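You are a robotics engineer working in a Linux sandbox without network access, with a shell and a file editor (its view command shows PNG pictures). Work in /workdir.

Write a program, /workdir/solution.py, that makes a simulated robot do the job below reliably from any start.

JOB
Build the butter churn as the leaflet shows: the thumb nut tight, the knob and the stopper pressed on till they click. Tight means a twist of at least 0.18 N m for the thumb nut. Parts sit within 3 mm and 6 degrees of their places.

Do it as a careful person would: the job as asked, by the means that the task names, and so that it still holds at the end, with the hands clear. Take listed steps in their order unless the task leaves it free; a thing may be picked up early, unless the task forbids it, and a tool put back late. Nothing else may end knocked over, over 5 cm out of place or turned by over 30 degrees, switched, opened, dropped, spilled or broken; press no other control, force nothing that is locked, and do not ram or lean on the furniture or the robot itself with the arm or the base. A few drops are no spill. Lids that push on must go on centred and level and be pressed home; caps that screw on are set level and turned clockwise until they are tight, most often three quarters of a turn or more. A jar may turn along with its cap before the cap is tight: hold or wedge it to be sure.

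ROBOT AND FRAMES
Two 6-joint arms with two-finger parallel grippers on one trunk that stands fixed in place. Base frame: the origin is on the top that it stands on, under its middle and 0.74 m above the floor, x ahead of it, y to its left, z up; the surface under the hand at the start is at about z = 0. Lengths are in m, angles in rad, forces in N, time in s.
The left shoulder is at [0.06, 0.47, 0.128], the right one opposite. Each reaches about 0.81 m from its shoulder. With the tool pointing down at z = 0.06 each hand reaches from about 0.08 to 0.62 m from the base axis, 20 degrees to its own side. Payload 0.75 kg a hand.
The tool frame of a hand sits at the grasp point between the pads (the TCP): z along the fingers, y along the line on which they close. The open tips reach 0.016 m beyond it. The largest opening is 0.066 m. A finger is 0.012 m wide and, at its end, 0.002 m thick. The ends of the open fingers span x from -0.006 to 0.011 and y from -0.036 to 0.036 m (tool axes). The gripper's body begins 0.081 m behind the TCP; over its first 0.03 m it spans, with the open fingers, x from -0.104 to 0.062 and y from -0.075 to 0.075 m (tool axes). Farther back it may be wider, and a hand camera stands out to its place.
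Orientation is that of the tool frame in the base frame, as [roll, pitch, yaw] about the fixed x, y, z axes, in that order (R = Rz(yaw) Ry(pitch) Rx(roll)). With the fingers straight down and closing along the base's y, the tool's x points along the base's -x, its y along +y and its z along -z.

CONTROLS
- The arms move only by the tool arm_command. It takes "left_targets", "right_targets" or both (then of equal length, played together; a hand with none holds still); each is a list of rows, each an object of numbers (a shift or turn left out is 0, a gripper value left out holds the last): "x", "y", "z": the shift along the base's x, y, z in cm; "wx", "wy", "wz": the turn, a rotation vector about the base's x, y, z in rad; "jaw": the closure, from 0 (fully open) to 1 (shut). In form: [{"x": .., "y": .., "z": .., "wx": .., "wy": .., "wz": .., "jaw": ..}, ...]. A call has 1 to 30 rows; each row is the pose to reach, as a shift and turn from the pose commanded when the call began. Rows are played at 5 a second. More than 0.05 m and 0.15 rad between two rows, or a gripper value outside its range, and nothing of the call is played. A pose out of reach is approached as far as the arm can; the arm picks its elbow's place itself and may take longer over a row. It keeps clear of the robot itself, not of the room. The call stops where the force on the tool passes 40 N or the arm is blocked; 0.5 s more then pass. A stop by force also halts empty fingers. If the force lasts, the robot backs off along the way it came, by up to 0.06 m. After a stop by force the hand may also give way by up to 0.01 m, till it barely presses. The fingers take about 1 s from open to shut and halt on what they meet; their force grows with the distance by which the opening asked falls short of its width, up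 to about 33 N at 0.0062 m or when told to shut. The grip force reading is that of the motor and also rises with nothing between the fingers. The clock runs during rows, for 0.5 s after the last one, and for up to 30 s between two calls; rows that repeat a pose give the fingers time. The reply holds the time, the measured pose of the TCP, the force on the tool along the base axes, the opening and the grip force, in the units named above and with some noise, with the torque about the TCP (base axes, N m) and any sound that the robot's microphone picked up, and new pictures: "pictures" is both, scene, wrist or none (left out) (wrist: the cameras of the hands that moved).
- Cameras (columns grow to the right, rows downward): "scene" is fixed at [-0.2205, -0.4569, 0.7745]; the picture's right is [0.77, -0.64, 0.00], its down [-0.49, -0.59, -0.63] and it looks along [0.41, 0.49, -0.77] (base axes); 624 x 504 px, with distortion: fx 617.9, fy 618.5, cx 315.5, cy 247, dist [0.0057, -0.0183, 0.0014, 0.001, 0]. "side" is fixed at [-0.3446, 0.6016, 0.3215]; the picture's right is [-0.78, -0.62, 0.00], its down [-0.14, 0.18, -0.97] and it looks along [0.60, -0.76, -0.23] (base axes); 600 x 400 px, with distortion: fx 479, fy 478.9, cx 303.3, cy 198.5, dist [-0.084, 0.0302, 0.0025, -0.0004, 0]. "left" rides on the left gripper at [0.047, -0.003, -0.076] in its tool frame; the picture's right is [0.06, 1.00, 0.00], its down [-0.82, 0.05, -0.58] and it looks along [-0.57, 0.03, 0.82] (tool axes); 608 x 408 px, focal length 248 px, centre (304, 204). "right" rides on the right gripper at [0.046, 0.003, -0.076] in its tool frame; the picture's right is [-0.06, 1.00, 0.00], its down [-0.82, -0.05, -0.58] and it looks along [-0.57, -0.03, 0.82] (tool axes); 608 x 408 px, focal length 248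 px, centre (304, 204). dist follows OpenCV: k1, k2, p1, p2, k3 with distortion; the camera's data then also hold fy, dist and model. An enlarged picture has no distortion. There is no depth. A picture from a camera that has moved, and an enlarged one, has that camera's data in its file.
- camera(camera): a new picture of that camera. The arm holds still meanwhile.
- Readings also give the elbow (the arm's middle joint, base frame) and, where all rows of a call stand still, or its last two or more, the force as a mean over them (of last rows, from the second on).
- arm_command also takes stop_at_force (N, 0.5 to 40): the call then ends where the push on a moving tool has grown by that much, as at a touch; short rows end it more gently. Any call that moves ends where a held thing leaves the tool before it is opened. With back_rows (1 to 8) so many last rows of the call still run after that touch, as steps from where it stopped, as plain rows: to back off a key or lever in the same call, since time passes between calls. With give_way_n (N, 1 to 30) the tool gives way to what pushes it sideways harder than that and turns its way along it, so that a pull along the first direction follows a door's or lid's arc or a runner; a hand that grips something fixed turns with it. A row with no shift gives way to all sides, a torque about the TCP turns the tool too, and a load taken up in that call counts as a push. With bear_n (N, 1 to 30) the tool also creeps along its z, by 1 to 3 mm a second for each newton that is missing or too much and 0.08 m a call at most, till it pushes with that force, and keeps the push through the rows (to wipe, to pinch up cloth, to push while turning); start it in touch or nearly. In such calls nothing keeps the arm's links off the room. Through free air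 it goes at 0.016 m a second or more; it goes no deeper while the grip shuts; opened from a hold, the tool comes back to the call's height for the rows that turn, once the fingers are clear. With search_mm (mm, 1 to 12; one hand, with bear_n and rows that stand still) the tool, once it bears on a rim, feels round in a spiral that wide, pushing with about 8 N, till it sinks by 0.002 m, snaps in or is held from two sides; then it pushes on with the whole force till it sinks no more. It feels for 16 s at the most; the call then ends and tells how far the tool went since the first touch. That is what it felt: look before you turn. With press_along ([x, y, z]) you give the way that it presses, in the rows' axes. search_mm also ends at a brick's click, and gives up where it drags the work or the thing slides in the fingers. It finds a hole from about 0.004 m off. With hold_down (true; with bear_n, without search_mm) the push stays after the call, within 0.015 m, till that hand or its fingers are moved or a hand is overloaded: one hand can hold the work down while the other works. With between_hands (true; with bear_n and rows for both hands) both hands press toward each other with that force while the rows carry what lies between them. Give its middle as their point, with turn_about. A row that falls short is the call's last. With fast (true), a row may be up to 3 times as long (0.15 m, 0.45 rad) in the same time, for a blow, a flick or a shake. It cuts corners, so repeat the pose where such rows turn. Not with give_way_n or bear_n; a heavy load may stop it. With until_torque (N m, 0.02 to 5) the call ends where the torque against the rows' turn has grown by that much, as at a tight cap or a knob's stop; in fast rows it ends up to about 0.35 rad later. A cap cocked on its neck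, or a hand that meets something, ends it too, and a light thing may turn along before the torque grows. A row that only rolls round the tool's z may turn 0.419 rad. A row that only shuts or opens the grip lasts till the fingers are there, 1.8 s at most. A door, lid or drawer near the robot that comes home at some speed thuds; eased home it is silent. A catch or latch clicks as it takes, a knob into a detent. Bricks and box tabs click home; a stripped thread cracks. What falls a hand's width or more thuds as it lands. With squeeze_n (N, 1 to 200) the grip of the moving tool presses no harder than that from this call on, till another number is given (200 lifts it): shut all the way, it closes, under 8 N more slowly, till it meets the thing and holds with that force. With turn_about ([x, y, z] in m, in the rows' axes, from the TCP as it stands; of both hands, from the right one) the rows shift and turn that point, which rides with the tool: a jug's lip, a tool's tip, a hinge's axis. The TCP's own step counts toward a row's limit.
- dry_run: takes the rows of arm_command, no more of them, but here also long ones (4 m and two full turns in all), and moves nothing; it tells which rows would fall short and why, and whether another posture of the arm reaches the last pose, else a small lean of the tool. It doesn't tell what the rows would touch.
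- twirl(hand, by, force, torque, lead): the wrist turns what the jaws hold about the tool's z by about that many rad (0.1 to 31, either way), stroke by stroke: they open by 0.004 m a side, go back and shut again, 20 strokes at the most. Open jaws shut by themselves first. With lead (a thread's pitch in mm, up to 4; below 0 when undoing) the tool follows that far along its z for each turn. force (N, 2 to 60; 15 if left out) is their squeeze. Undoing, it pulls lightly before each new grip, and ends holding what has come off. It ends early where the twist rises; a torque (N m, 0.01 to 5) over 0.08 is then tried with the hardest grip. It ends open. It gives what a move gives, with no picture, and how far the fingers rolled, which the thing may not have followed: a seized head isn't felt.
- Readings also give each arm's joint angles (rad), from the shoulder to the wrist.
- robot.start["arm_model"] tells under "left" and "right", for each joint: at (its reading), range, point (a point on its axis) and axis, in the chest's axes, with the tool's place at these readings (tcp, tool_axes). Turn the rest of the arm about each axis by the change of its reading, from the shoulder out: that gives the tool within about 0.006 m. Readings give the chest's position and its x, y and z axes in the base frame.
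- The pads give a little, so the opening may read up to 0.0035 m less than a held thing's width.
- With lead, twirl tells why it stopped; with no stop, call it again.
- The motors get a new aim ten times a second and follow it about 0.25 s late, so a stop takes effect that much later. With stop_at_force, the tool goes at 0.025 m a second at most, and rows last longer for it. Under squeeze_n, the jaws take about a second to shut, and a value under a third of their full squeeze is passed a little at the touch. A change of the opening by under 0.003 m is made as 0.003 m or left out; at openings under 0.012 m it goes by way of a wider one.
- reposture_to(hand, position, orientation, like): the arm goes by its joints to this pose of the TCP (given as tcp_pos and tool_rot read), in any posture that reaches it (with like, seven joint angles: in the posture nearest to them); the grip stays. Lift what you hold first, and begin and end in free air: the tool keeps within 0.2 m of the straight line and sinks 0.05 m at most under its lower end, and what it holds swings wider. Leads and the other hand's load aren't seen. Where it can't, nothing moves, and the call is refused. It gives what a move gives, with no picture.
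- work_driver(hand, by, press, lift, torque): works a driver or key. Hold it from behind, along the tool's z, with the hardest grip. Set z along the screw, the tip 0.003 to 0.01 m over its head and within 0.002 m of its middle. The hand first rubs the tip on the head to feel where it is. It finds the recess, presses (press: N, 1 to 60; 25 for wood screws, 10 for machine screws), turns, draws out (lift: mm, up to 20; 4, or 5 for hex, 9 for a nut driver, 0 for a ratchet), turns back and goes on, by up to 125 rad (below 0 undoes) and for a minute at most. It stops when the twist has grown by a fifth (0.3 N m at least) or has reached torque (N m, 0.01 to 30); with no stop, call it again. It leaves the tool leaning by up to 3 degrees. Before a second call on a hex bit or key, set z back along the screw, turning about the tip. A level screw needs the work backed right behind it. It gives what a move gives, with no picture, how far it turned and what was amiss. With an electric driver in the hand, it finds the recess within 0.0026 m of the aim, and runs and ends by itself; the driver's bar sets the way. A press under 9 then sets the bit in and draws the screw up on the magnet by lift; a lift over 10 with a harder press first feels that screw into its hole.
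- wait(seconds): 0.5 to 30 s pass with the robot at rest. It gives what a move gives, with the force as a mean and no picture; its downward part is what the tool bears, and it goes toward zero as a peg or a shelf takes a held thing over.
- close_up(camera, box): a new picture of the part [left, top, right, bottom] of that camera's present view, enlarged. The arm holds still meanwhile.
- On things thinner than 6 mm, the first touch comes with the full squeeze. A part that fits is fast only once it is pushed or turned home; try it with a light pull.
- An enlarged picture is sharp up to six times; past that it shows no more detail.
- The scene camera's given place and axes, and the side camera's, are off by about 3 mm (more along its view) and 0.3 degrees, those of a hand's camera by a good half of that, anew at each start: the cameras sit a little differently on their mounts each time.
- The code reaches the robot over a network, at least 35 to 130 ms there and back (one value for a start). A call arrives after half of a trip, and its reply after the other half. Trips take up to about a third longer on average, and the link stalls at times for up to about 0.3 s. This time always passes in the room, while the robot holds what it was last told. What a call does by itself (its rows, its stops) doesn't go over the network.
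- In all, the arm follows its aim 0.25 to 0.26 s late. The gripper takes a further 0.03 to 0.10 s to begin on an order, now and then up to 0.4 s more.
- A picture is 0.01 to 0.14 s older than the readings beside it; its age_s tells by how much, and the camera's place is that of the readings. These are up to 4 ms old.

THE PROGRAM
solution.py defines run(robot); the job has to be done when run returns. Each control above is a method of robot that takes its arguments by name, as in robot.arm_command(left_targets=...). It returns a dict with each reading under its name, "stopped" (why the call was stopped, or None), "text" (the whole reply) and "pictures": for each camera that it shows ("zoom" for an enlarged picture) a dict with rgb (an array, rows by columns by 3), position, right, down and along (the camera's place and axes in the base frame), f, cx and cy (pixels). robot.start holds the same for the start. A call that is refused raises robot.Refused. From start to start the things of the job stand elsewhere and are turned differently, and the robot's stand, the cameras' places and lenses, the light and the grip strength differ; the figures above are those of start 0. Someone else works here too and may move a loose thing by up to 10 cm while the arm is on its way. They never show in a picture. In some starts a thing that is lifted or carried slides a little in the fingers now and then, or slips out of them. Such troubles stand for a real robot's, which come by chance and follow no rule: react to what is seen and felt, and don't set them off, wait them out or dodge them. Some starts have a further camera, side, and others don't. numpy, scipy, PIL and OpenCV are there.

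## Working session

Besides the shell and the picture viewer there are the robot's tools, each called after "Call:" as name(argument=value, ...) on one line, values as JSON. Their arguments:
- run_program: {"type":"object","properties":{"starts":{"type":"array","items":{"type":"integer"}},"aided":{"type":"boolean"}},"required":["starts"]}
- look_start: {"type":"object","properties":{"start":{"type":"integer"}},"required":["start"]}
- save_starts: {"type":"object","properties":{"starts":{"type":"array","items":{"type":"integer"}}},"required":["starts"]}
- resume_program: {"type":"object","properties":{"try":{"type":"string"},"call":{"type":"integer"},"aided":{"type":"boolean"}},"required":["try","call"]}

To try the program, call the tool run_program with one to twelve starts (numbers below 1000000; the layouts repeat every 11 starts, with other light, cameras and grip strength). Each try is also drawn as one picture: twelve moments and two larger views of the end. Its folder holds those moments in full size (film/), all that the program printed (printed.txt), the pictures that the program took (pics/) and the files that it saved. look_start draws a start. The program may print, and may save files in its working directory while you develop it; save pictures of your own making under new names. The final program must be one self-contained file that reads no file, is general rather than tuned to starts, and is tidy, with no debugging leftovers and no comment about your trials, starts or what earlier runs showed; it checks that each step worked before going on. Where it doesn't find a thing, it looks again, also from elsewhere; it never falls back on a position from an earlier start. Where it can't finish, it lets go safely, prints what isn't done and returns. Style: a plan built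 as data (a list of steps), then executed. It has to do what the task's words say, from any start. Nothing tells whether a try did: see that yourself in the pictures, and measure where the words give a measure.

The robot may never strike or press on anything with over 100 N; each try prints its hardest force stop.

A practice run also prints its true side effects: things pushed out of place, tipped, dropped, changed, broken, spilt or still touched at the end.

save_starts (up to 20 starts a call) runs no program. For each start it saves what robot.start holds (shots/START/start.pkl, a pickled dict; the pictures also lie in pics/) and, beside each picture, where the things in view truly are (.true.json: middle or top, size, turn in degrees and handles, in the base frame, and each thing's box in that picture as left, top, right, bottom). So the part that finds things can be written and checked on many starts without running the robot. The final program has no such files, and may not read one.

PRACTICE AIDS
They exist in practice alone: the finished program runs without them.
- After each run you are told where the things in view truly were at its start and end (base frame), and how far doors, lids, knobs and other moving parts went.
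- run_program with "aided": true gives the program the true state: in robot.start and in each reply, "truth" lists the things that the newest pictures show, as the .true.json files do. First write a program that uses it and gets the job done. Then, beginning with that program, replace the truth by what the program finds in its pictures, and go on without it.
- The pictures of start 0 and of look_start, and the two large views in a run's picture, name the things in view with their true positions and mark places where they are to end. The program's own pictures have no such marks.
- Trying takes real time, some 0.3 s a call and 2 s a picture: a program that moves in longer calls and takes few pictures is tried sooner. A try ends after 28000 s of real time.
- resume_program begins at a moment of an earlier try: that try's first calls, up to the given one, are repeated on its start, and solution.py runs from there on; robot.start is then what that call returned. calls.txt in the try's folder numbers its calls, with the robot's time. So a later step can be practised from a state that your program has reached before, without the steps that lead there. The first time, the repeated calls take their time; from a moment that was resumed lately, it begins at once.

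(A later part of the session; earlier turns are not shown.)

Call:
run_program(starts=[2], aided=true)

```text
start 2: the program ran to its end; ended at 3 s after 36 calls; force stops 0; side effects: none; picture: runs/002_start2/film.png
truly, at the start (base frame, m): churn pot middle [0.201, -0.04, 0.058], turned -78.0 degrees; churn shaft middle [0.277, -0.304, 0.081], turned -90.0 degrees; wooden dasher middle [0.253, 0.222, 0.016], turned -95.0 degrees; blue spacer middle [0.277, -0.194, 0.011], turned -90.0 degrees; wooden dasher middle [0.233, 0.128, 0.016], turned -95.0 degrees; churn lid middle [0.115, 0.212, 0.018], turned -95.0 degrees; white bush middle [0.222, -0.249, 0.014], turned -90.0 degrees; red crank middle [0.095, -0.244, 0.016], turned -90.0 degrees; steel washer middle [0.154, -0.311, 0.016], turned -90.0 degrees; green stopper middle [0.141, 0.112, 0.016], turned -95.0 degrees; thumb nut middle [0.157, -0.244, 0.012], turned -90.0 degrees; black knob middle [0.162, -0.187, 0.021], turned -90.0 degrees; napkin middle [0.315, 0.443, 0.02], its own corners [[0.324, 0.457, 0.001], [0.218, 0.387, 0.003], [0.215, 0.483, 0.008], [0.319, 0.418, 0.054]], 19% lying open; shaft tray middle [0.187, -0.249, 0.011], turned -90.0 degrees; churn leaflet middle [0.459, -0.034, 0.133], turned -86.0 degrees; dasher tray middle [0.167, 0.182, 0.007], turned -95.0 degrees
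truly, at the end (base frame, m): churn pot middle [0.201, -0.04, 0.058], turned -78.0 degrees; churn shaft middle [0.277, -0.304, 0.081], turned -90.0 degrees; wooden dasher middle [0.253, 0.222, 0.016], turned -95.0 degrees; blue spacer middle [0.277, -0.194, 0.011], turned -90.0 degrees; wooden dasher middle [0.233, 0.128, 0.016], turned -95.0 degrees; churn lid middle [0.115, 0.212, 0.018], turned -95.0 degrees; white bush middle [0.222, -0.249, 0.014], turned -90.0 degrees; red crank middle [0.095, -0.244, 0.016], turned -90.0 degrees; steel washer middle [0.154, -0.311, 0.016], turned -90.0 degrees; green stopper middle [0.141, 0.112, 0.016], turned -95.0 degrees; thumb nut middle [0.157, -0.244, 0.012], turned -90.0 degrees; black knob middle [0.162, -0.187, 0.021], turned -90.0 degrees; napkin middle [0.315, 0.443, 0.02], its own corners [[0.324, 0.457, 0.001], [0.218, 0.387, 0.003], [0.215, 0.483, 0.008], [0.319, 0.418, 0.054]], 19% lying open; shaft tray middle [0.187, -0.249, 0.011], turned -90.0 degrees; churn leaflet middle [0.459, -0.034, 0.133], turned -86.0 degrees; dasher tray middle [0.167, 0.182, 0.007], turned -95.0 degrees
9.3 -842.0 99.9 None
6.62 times; it has an f, cx and cy of its own
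{'name': 'churn pot', 'centre': [0.201, -0.04, 0.058], 'size': [0.14, 0.14, 0.116], 'yaw': -78.0, 'tilt': 0, 'foot_top_z': [0.0, 0.116]}
{'name': 'churn shaft', 'centre': [0.277, -0.304, 0.081], 'size': [0.02, 0.02, 0.154], 'yaw': -90.0, 'tilt': 0, 'foot_top_z': [0.004, 0.158]}
{'name': 'wooden dasher', 'centre': [0.253, 0.222, 0.016], 'size': [0.066, 0.074, 0.024], 'yaw': -95.0, 'tilt': 0, 'foot_top_z': [0.004, 0.028]}
{'name': 'blue spacer', 'centre': [0.277, -0.194, 0.011], 'size': [0.024, 0.024, 0.014], 'yaw': -90.0, 'tilt': 0, 'foot_top_z': [0.004, 0.018]}
{'name': 'wooden dasher', 'centre': [0.233, 0.128, 0.016], 'size': [0.066, 0.074, 0.024], 'yaw': -95.0, 'tilt': 0, 'foot_top_z': [0.004, 0.028]}
{'name': 'churn lid', 'centre': [0.115, 0.212, 0.018], 'size': [0.112, 0.112, 0.028], 'yaw': -95.0, 'tilt': 0, 'foot_top_z': [0.004, 0.032]}
{'name': 'white bush', 'centre': [0.222, -0.249, 0.014], 'size': [0.03, 0.03, 0.02], 'yaw': -90.0, 'tilt': 0, 'foot_top_z': [0.004, 0.024]}
{'name': 'red crank', 'centre': [0.095, -0.244, 0.016], 'size': [0.076, 0.022, 0.024], 'yaw': -90.0, 'tilt': 0, 'foot_top_z': [0.004, 0.028]}
{'name': 'steel washer', 'centre': [0.154, -0.311, 0.016], 'size': [0.022, 0.022, 0.003], 'yaw': -90.0, 'tilt': 0, 'foot_top_z': [0.014, 0.017]}
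{'name': 'green stopper', 'centre': [0.141, 0.112, 0.016], 'size': [0.024, 0.024, 0.024], 'yaw': -95.0, 'tilt': 0, 'foot_top_z': [0.004, 0.028]}
{'name': 'thumb nut', 'centre': [0.157, -0.244, 0.012], 'size': [0.03, 0.03, 0.015], 'yaw': -90.0, 'tilt': 0, 'foot_top_z': [0.004, 0.019]}
{'name': 'black knob', 'centre': [0.162, -0.187, 0.021], 'size': [0.023, 0.023, 0.034], 'yaw': -90.0, 'tilt': 0, 'foot_top_z': [0.004, 0.038]}
{'name': 'napkin', 'centre': [0.315, 0.443, 0.02], 'corners': [[0.206, 0.474, 0.006], [0.218, 0.387, 0.003], [0.399, 0.396, 0.002], [0.39, 0.474, 0.044]], 'top_z': 0.069, 'own_corners': [[0.324, 0.457, 0.001], [0.218, 0.387, 0.003], [0.215, 0.483, 0.008], [0.319, 0.418, 0.054]], 'lies_open': 0.19}
{'name': 'shaft tray', 'centre': [0.187, -0.249, 0.011], 'size': [0.205, 0.275, 0.022], 'yaw': -90.0, 'tilt': 0, 'foot_top_z': [0.0, 0.022]}
{'name': 'churn leaflet', 'centre': [0.459, -0.034, 0.133], 'size': [0.42, 0.193, 0.265], 'yaw': -86.0, 'tilt': 0, 'foot_top_z': [0.0, 0.265]}
{'name': 'dasher tray', 'centre': [0.167, 0.182, 0.007], 'size': [0.205, 0.275, 0.014], 'yaw': -95.0, 'tilt': 0, 'foot_top_z': [0.0, 0.014]}
```

```bash
cd /workdir; ls runs/002_start2 runs/002_start2/pics | head -100; head -20 runs/002_start2/printed.txt; cd runs/002_start2; python3 -c "
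import cv2,numpy as np,glob
L=[cv2.imread(f'lf_{j}.png') for j in range(12)]
print([l.shape for l in L])
L=[cv2.resize(l,(600,506)) for l in L]
cv2.imwrite('/workdir/v/lf_a.png',np.vstack([np.hstack(L[0:3]),np.hstack(L[3:6])]))
cv2.imwrite('/workdir/v/lf_b.png',np.vstack([np.hstack(L[6:9]),np.hstack(L[9:12])]))
for cam in ('scene','side'):
    P=[cv2.resize(cv2.imread(f),(480,480)) for f in sorted(glob.glob(f'p_*_{cam}_*.png'))]
    while len(P)<12: P.append(P[0]*0)
    cv2.imwrite(f'/workdir/v/p_{cam}.png',np.vstack([np.hstack(P[i:i+4]) for i in (0,4,8)]))
"
```

```text
runs/002_start2:
calls.txt
film
film.png
lf_0.png
lf_1.png
lf_10.png
lf_11.png
lf_2.png
lf_3.png
lf_4.png
lf_5.png
lf_6.png
lf_7.png
lf_8.png
lf_9.png
p_black_knob_scene_22.png
p_black_knob_side_23.png
p_blue_spacer_scene_6.png
p_blue_spacer_side_7.png
p_churn_lid_scene_10.png
p_churn_lid_side_11.png
p_churn_pot_scene_0.png
p_churn_pot_side_1.png
p_churn_shaft_scene_2.png
p_churn_shaft_side_3.png
p_green_stopper_scene_18.png
p_green_stopper_side_19.png
p_red_crank_scene_14.png
p_red_crank_side_15.png
p_steel_washer_scene_16.png
p_steel_washer_side_17.png
p_thumb_nut_scene_20.png
p_thumb_nut_side_21.png
p_white_bush_scene_12.png
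p_white_bush_side_13.png
p_wooden_dasher_scene_4.png
p_wooden_dasher_scene_8.png
p_wooden_dasher_side_5.png
p_wooden_dasher_side_9.png
pics
printed.txt
solution.py

runs/002_start2/pics:
000_left.json
000_left.png
000_right.json
000_right.png
000_scene.json
000_scene.png
000_side.json
000_side.png
001_zoom.json
001_zoom.png
002_zoom.json
002_zoom.png
003_zoom.json
003_zoom.png
004_zoom.json
004_zoom.png
005_zoom.json
005_zoom.png
006_zoom.json
006_zoom.png
007_zoom.json
007_zoom.png
008_zoom.json
008_zoom.png
009_zoom.json
009_zoom.png
010_zoom.json
010_zoom.png
011_zoom.json
011_zoom.png
012_zoom.json
012_zoom.png
013_zoom.json
013_zoom.png
014_zoom.json
014_zoom.png
015_zoom.json
015_zoom.png
016_zoom.json
016_zoom.png
017_zoom.json
017_zoom.png
018_zoom.json
018_zoom.png
019_zoom.json
019_zoom.png
020_zoom.json
020_zoom.png
021_zoom.json
021_zoom.png
022_zoom.json
022_zoom.png
023_zoom.json
023_zoom.png
024_zoom.json
(503, 624, 3) 3995.0 116.9 1124.4 None
(503, 624, 3) 3995.0 -378.8 1124.4 None
(503, 624, 3) 3995.0 -841.4 1124.4 None
(503, 624, 3) 3999.3 116.7 761.2 None
(503, 624, 3) 3999.3 -379.5 761.2 None
(503, 624, 3) 3999.3 -842.6 761.2 None
(503, 624, 3) 3999.3 116.7 396.9 None
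(503, 624, 3) 4003.5 -380.3 397.3 None
(503, 624, 3) 3999.3 -842.0 397.5 None
(503, 624, 3) 3999.3 116.7 99.4 None
(503, 624, 3) 4003.5 -380.0 99.5 None
(503, 624, 3) 3999.3 -842.0 99.9 None
6.62 times; it has an f, cx and cy of its own
{'name': 'churn pot', 'centre': [0.201, -0.04, 0.058], 'size': [0.14, 0.14, 0.116], 'yaw': -78.0, 'tilt': 0, 'foot_top_z': [0.0, 0.116]}
{'name': 'churn shaft', 'centre': [0.277, -0.304, 0.081], 'size': [0.02, 0.02, 0.154], 'yaw': -90.0, 'tilt': 0, 'foot_top_z': [0.004, 0.158]}
{'name': 'wooden dasher', 'centre': [0.253, 0.222, 0.016], 'size': [0.066, 0.074, 0.024], 'yaw': -95.0, 'tilt': 0, 'foot_top_z': [0.004, 0.028]}
{'name': 'blue spacer', 'centre': [0.277, -0.194, 0.011], 'size': [0.024, 0.024, 0.014], 'yaw': -90.0, 'tilt': 0, 'foot_top_z': [0.004, 0.018]}
{'name': 'wooden dasher', 'centre': [0.233, 0.128, 0.016], 'size': [0.066, 0.074, 0.024], 'yaw': -95.0, 'tilt': 0, 'foot_top_z': [0.004, 0.028]}
{'name': 'churn lid', 'centre': [0.115, 0.212, 0.018], 'size': [0.112, 0.112, 0.028], 'yaw': -95.0, 'tilt': 0, 'foot_top_z': [0.004, 0.032]}
{'name': 'white bush', 'centre': [0.222, -0.249, 0.014], 'size': [0.03, 0.03, 0.02], 'yaw': -90.0, 'tilt': 0, 'foot_top_z': [0.004, 0.024]}
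[(503, 624, 3), (503, 624, 3), (503, 624, 3), (503, 624, 3), (503, 624, 3), (503, 624, 3), (503, 624, 3), (503, 624, 3), (503, 624, 3), (503, 624, 3), (503, 624, 3), (503, 624, 3)]
```

View /workdir/v/lf_a.png

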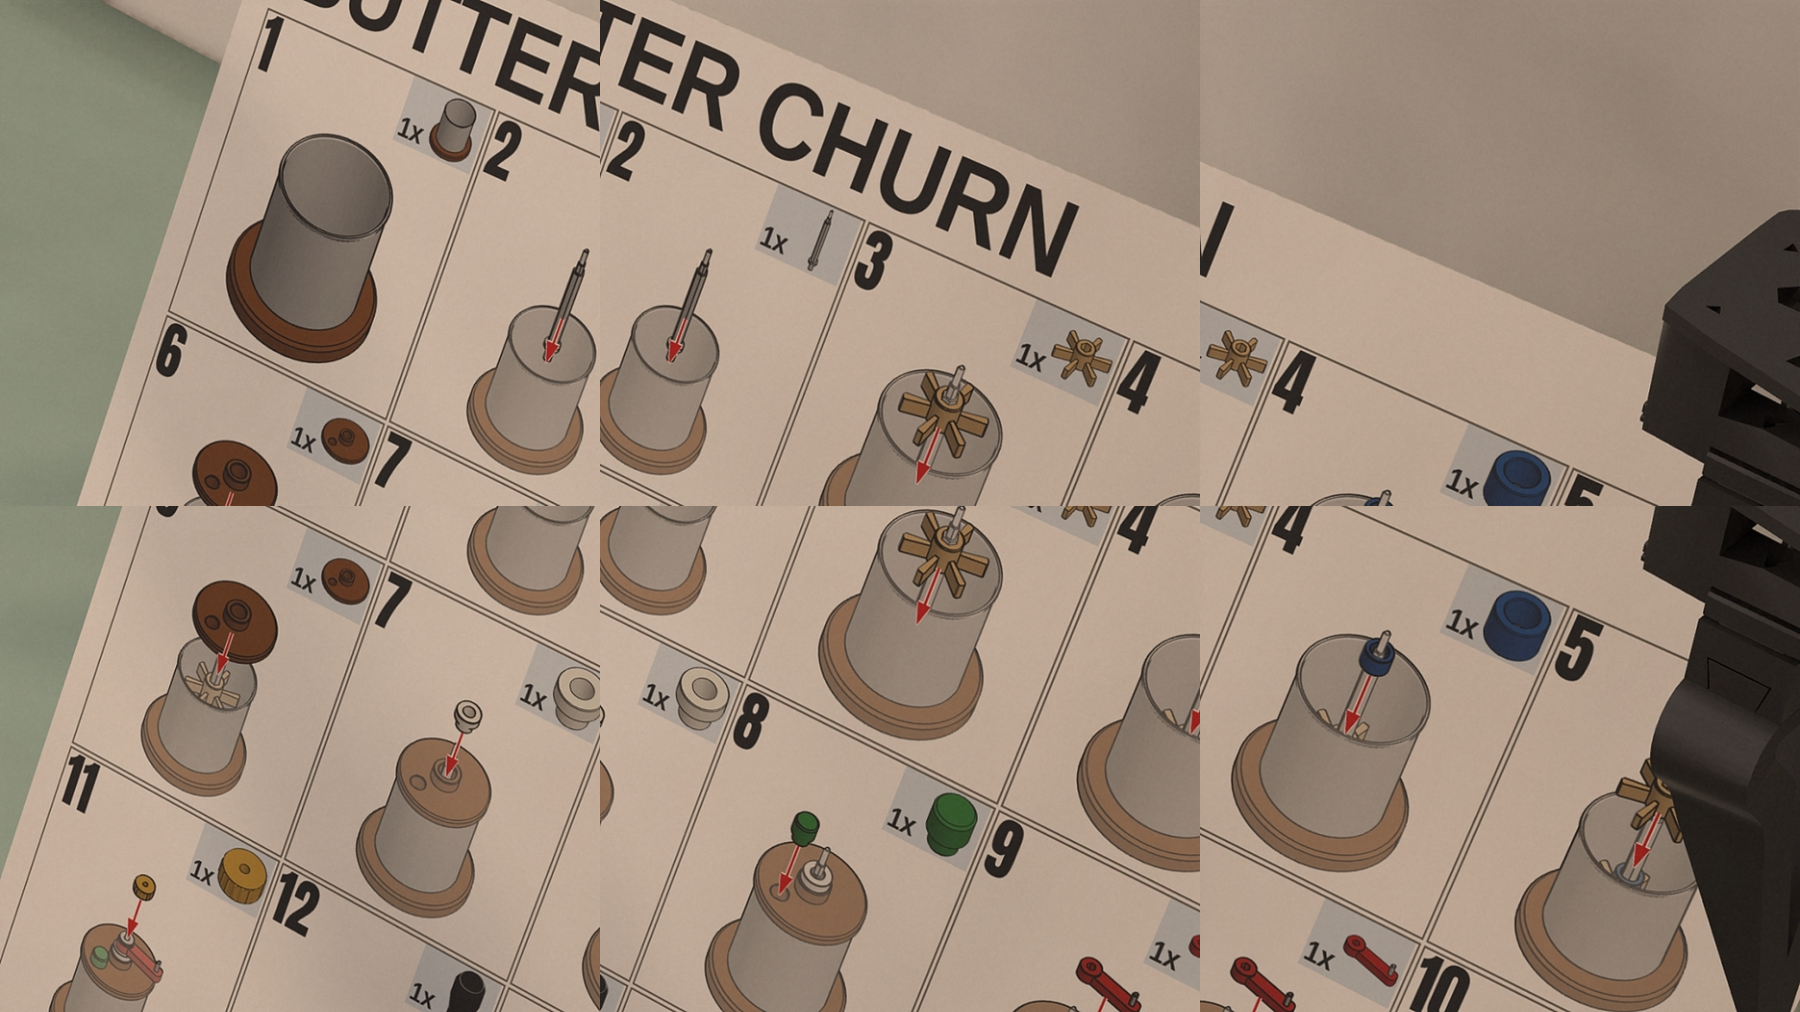

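View /workdir/v/lf_b.png

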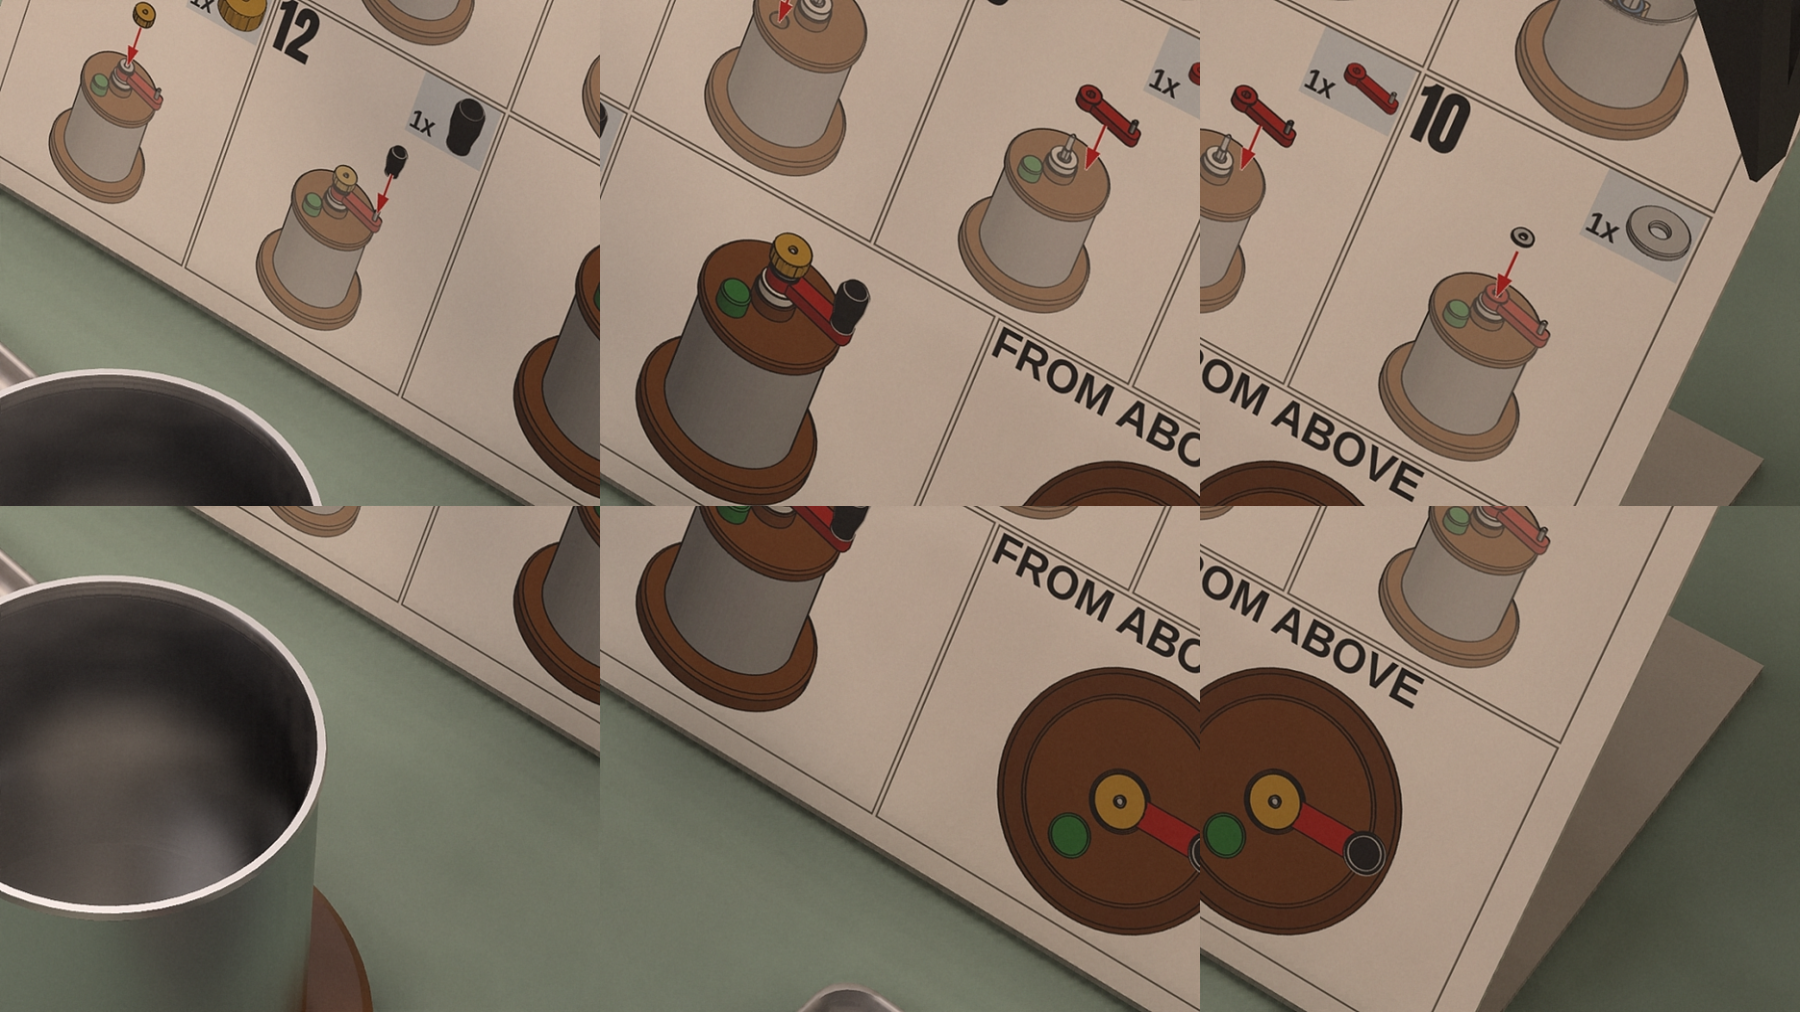

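View /workdir/v/p_scene.png

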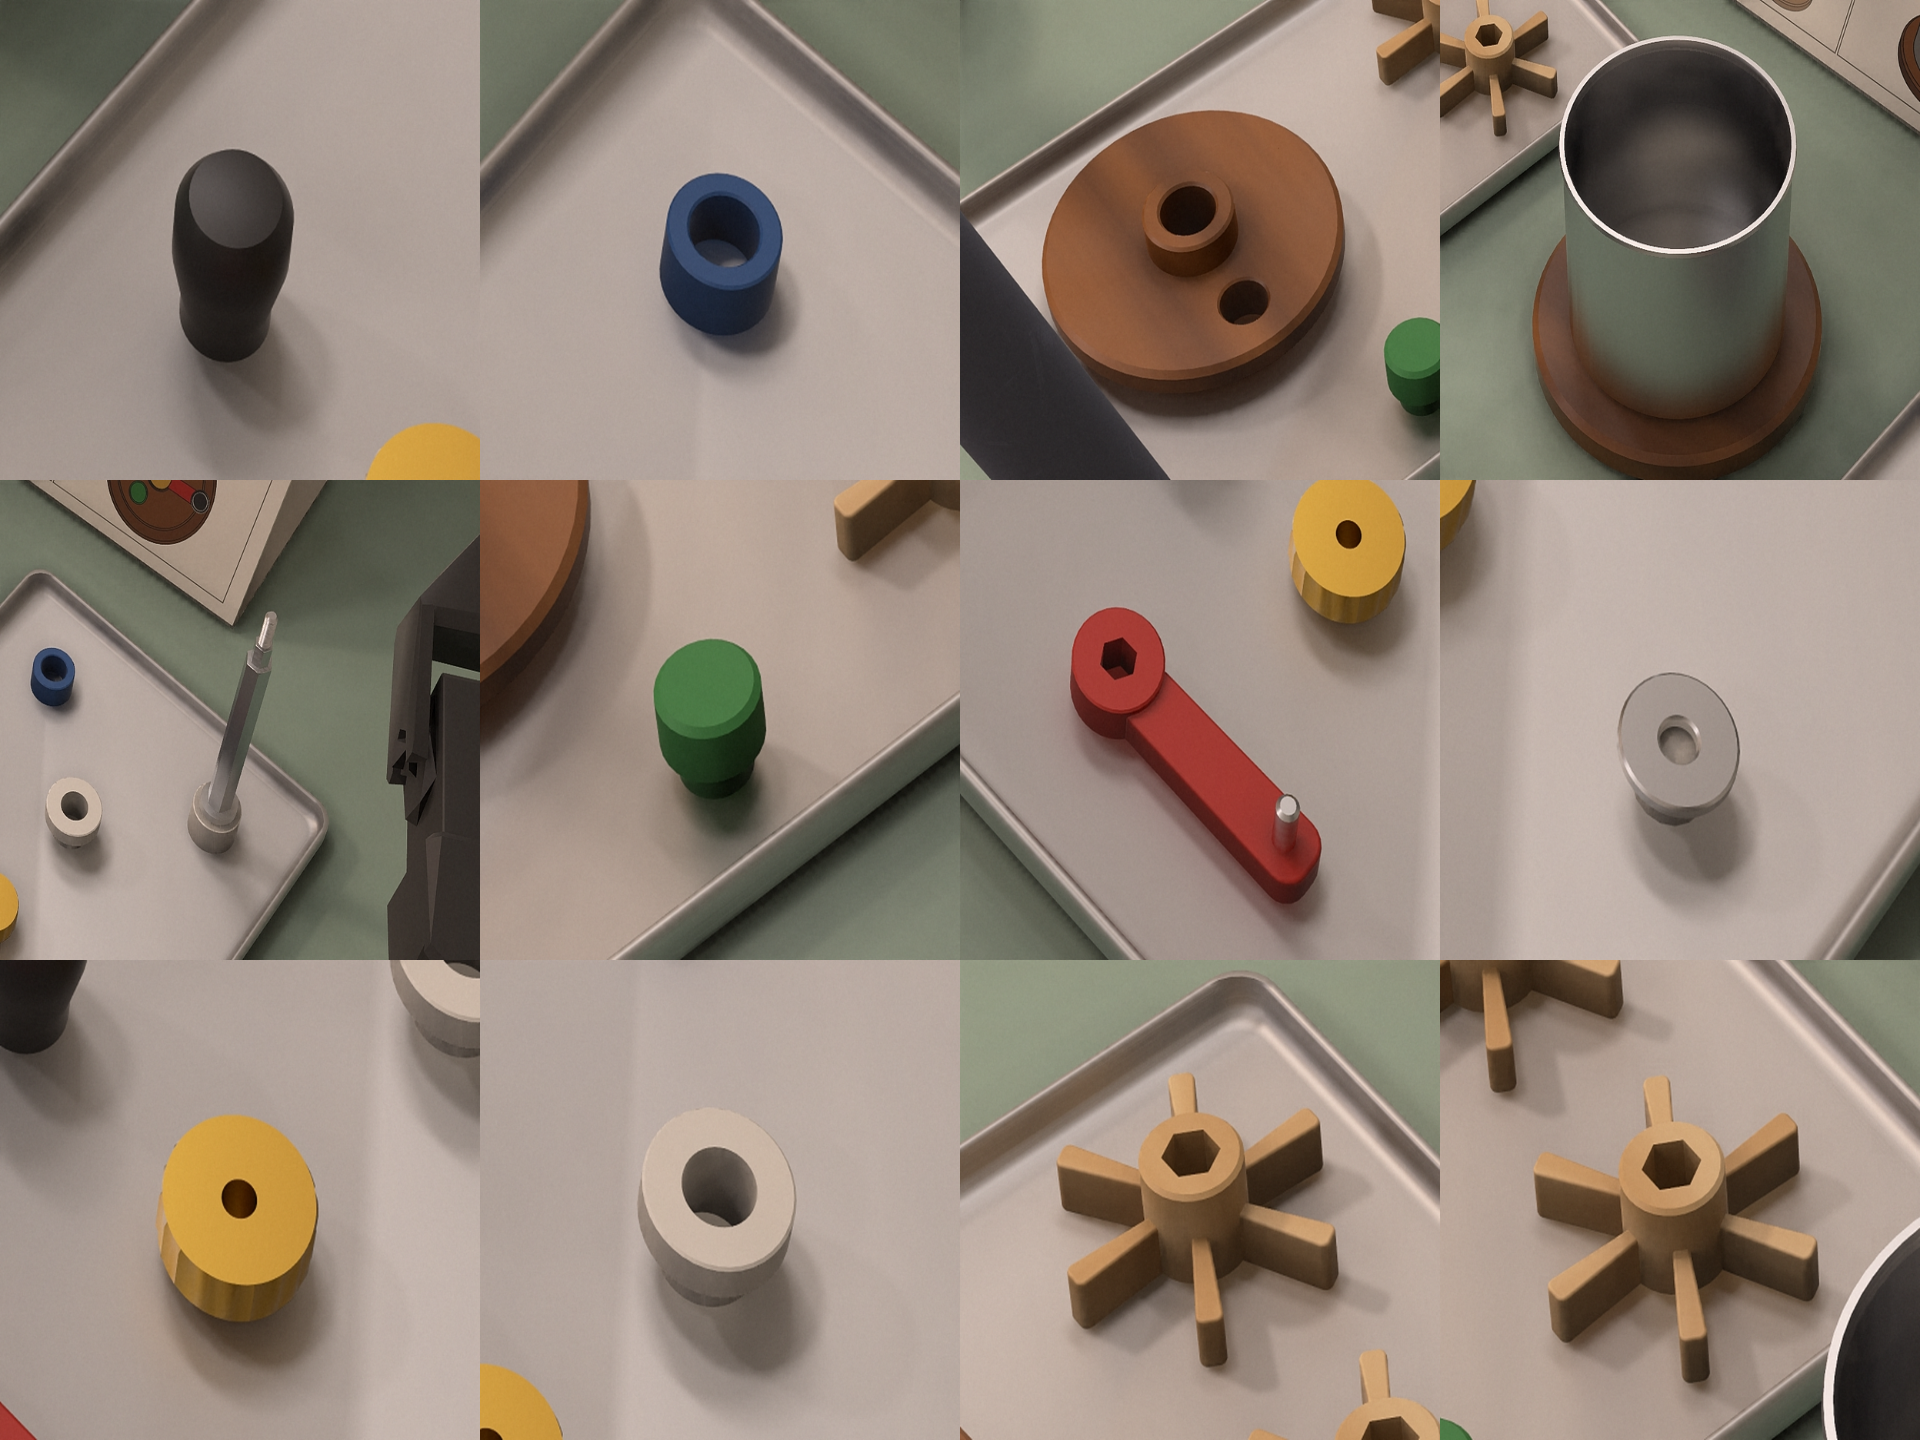

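View /workdir/v/p_side.png

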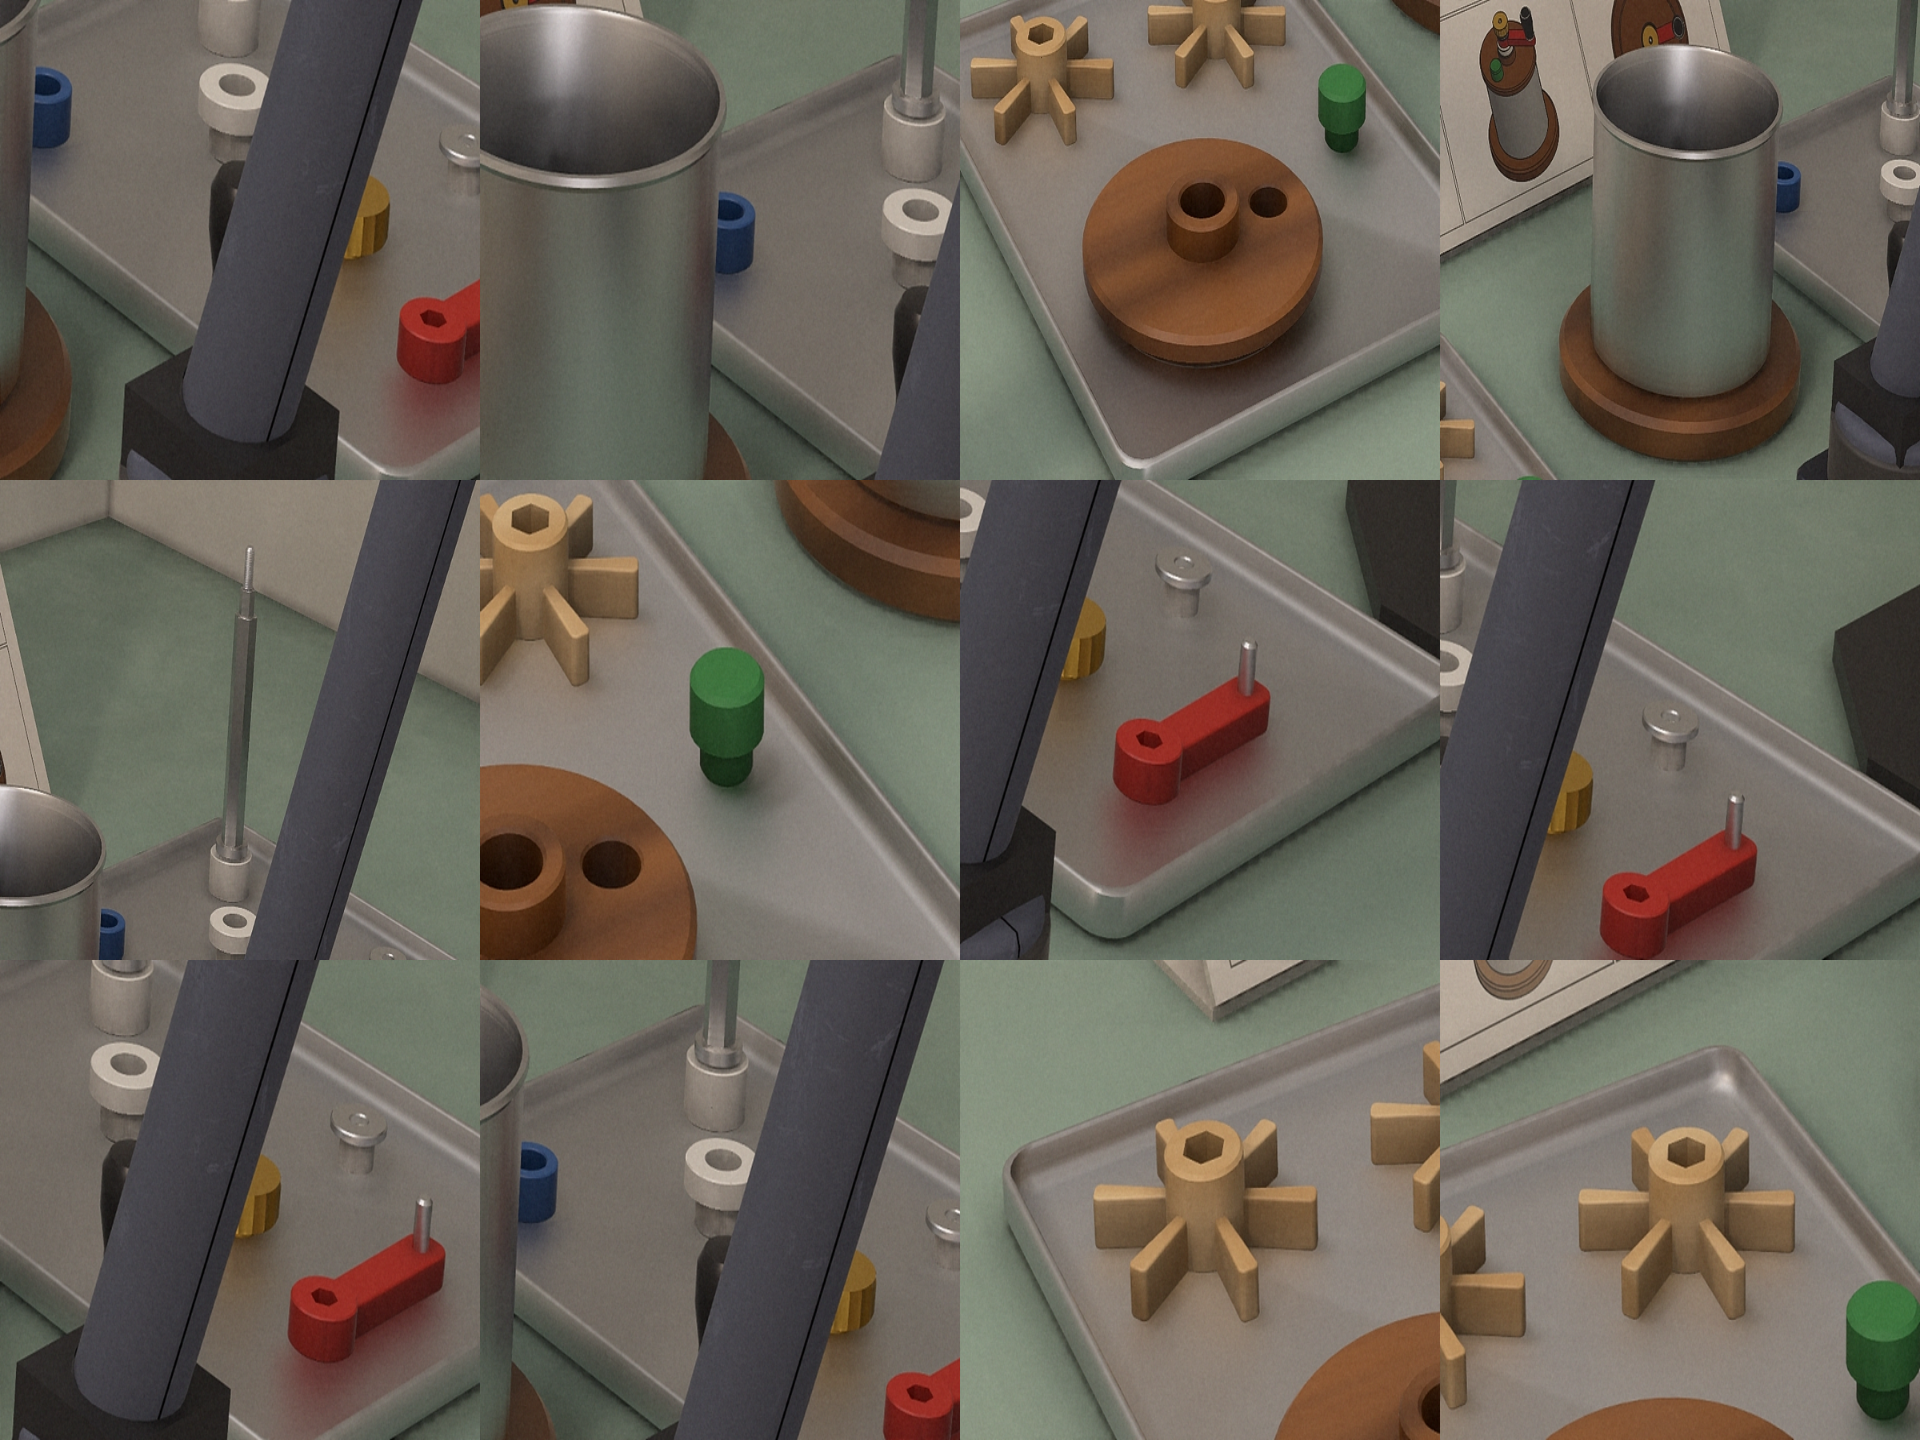

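View /workdir/runs/002_start2/film.png

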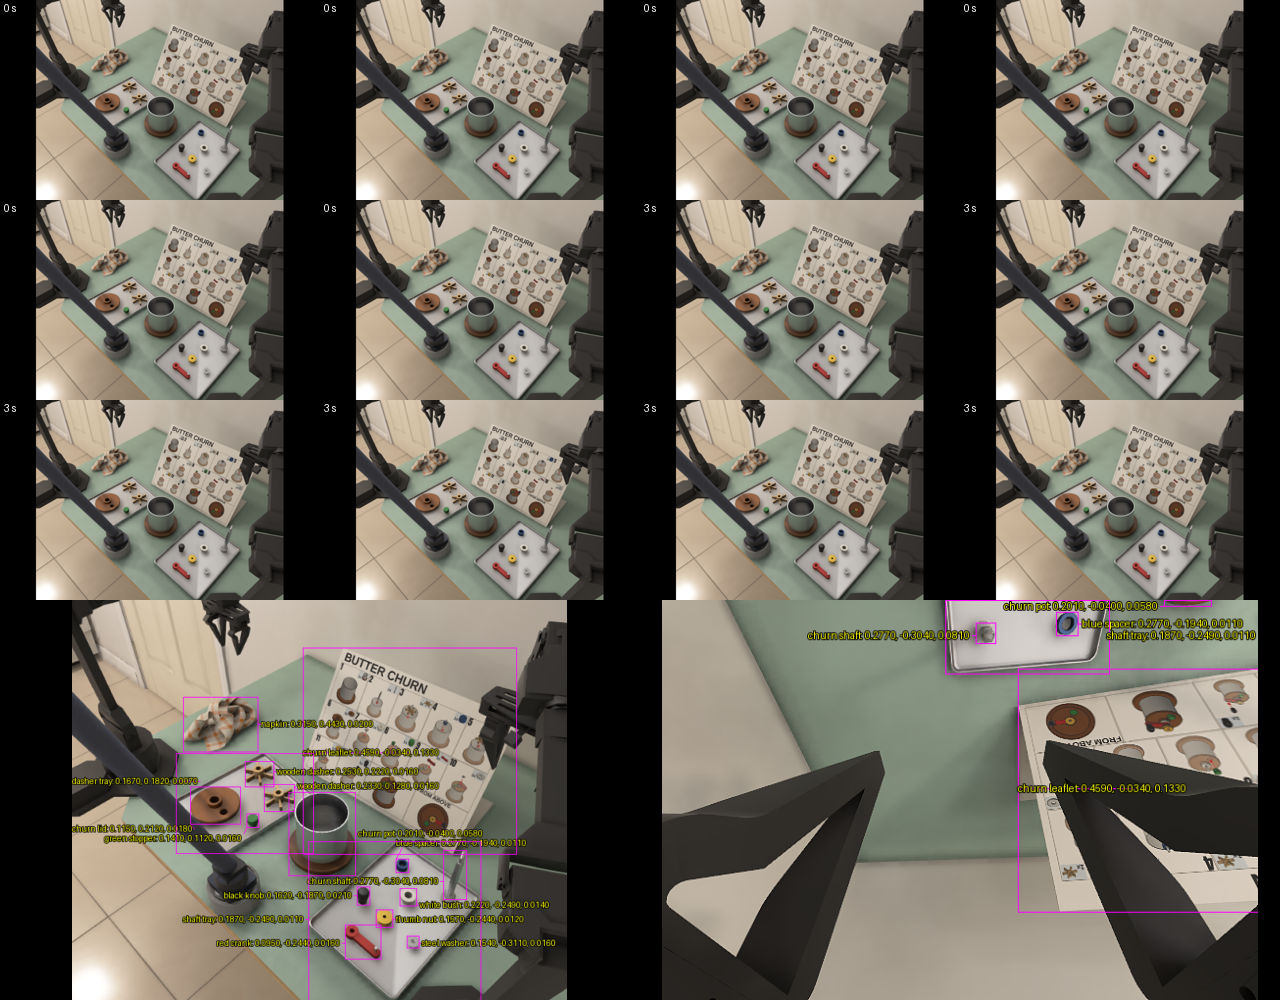

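```bash
cd /workdir; cat runs/002_start2/calls.txt | head; cat runs/002_start2/pics/001_zoom.json; tail -30 runs/002_start2/printed.txt | head -14; ls runs
```

```text
1 0.1 s close_up
2 0.2 s close_up
3 0.3 s close_up
4 0.4 s close_up
5 0.5 s close_up
6 0.6 s close_up
7 0.7 s close_up
8 0.8 s close_up
9 0.9 s close_up
10 1.0 s close_up
{"position": [-0.2574, -0.4777, 0.8142], "right": [0.6917, -0.7222, 0.0], "down": [-0.5189, -0.4971, -0.6954], "along": [0.5022, 0.481, -0.7186], "f": 3995.0, "cx": 116.9, "cy": 1124.4, "age_s": 0.083}(503, 624, 3) 3995.0 116.9 1124.4 None
(503, 624, 3) 3995.0 -378.8 1124.4 None
(503, 624, 3) 3995.0 -841.4 1124.4 None
(503, 624, 3) 3999.3 116.7 761.2 None
(503, 624, 3) 3999.3 -379.5 761.2 None
(503, 624, 3) 3999.3 -842.6 761.2 None
(503, 624, 3) 3999.3 116.7 396.9 None
(503, 624, 3) 4003.5 -380.3 397.3 None
(503, 624, 3) 3999.3 -842.0 397.5 None
(503, 624, 3) 3999.3 116.7 99.4 None
(503, 624, 3) 4003.5 -380.0 99.5 None
(503, 624, 3) 3999.3 -842.0 99.9 None
6.62 times; it has an f, cx and cy of its own
{'name': 'churn pot', 'centre': [0.201, -0.04, 0.058], 'size': [0.14, 0.14, 0.116], 'yaw': -78.0, 'tilt': 0, 'foot_top_z': [0.0, 0.116]}
002_start2
```

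```bash
cd /workdir
cat > explib.py <<'E'
import numpy as np, cv2, pickle
from scipy.spatial.transform import Rotation as Rot
def rpy(r): return Rot.from_euler('xyz',r).as_matrix()
def down(yaw=0.0): return Rot.from_rotvec([0,0,yaw]).as_matrix()@np.diag([-1.,1,-1])
def proj(p,X):
    d=np.array(X)-p['position']; z=d@p['along']
    return np.array([p['cx']+p['f']*(d@p['right'])/z, p['cy']+p['f']*(d@p['down'])/z])
class X:
    def __init__(s,robot):
        s.r=robot; s.last=robot.start; s.log=[]; s.rec('start',robot.start)
    def rec(s,tag,r,**kw):
        s.log.append(dict(tag=tag,r=r,**kw))
        if 'left_tcp_pos' in r: s.last=r
        return r
    def pose(s,h): return np.array(s.last[h+'_tcp_pos']),rpy(s.last[h+'_tool_rot'])
    def rel(s,h,d=(0,0,0),w=(0,0,0),jaw=None,n=None,hold=0,tag='rel',step=0.03,**kw):
        d=np.array(d,float); w=np.array(w,float)
        n=n or int(max(1,np.ceil(np.linalg.norm(d)/step),np.ceil(np.linalg.norm(w)/0.12)))
        rows=[]
        for k in list(range(1,n+1))+[n]*hold:
            t=k/n; row=dict(zip('xyz',map(float,d*100*t))); row.update(zip(('wx','wy','wz'),map(float,w*t)))
            if jaw is not None: row['jaw']=jaw
            rows.append(row)
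        return s.rec(tag,s.r.arm_command(**{h+'_targets':rows},**kw),d=d,w=w,h=h)
    def goto(s,h,p,R,it=2,**kw):
        for i in range(it):
            p0,R0=s.pose(h)
            s.rel(h,np.array(p)-p0,Rot.from_matrix(R@R0.T).as_rotvec(),tag='goto',**kw)
            p1,R1=s.pose(h)
            print('  goto',h,i,np.round((p1-p)*1000,1),np.round(np.degrees(Rot.from_matrix(R1@R.T).as_rotvec()),2),s.last[h+'_contact_force'],s.last['stopped'])
    def cam(s,c,tag):
        return s.rec(tag,s.r.camera(camera=c))['pictures'][c]
    def zoom(s,c,uv,half,tag):
        u,v=uv
        try: return s.rec(tag,s.r.close_up(camera=c,box=[int(u-half*1.49),int(v-half),int(u+half*1.49),int(v+half)]))['pictures']['zoom']
        except s.r.Refused as e: print('refused',e)
    def save(s): pickle.dump(s.log,open('log.pkl','wb'))
E
cat explib.py > solution.py; cat >> solution.py <<'E'
def run(robot):
    x=X(robot)
    T={}
    for t in robot.start['truth']: T.setdefault(t['name'],[]).append(t)
    try:
        for h,names in (('right',['churn shaft','blue spacer','white bush','steel washer','thumb nut','black knob','red crank','churn pot']),('left',['wooden dasher','churn lid','green stopper'])):
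            for n in names:
                t=T[n][0]; c=np.array(t['centre']); top=np.array([c[0],c[1],t['foot_top_z'][1]])
                p0,R0=x.pose(h)
                tgt=top+[0,0,0.045]
                zt=max(tgt[2],p0[2]) if n not in('blue spacer','churn pot') else 0.21
                x.goto(h,[p0[0],p0[1],zt],R0,it=1)
                x.goto(h,[tgt[0],tgt[1],zt],down(),it=1)
                print(n); x.goto(h,tgt,down(),it=3)
                p=x.cam(h,n)
                d=(top-p['position'])@p['along']
                x.zoom(h,proj(p,top),55 if max(t['size'][:2])<0.05 else 110,n+' zoom')
                if n=='churn pot':
                    x.zoom(h,proj(p,[c[0],c[1],0.025]),40,'socket zoom')
                    print(x.last['text'])
                    for ax in range(3):
                        for sg in (1,-1):
                            for k in range(8):
                                d=np.zeros(3); d[ax]=sg*0.0015
                                p0,R0=x.pose(h); x.rel(h,d,tag='step'); p1,R1=x.pose(h)
                                print('step',ax,sg,np.round((p1-p0)*1000,1),np.round(np.degrees(Rot.from_matrix(R1@R0.T).as_rotvec()),2),x.last[h+'_contact_force'],x.last['right_joint angles'])
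                    x.goto(h,[0.2,-0.2,0.25],down(),it=1)
    finally: x.save()
E
```

```text
(no output)
```

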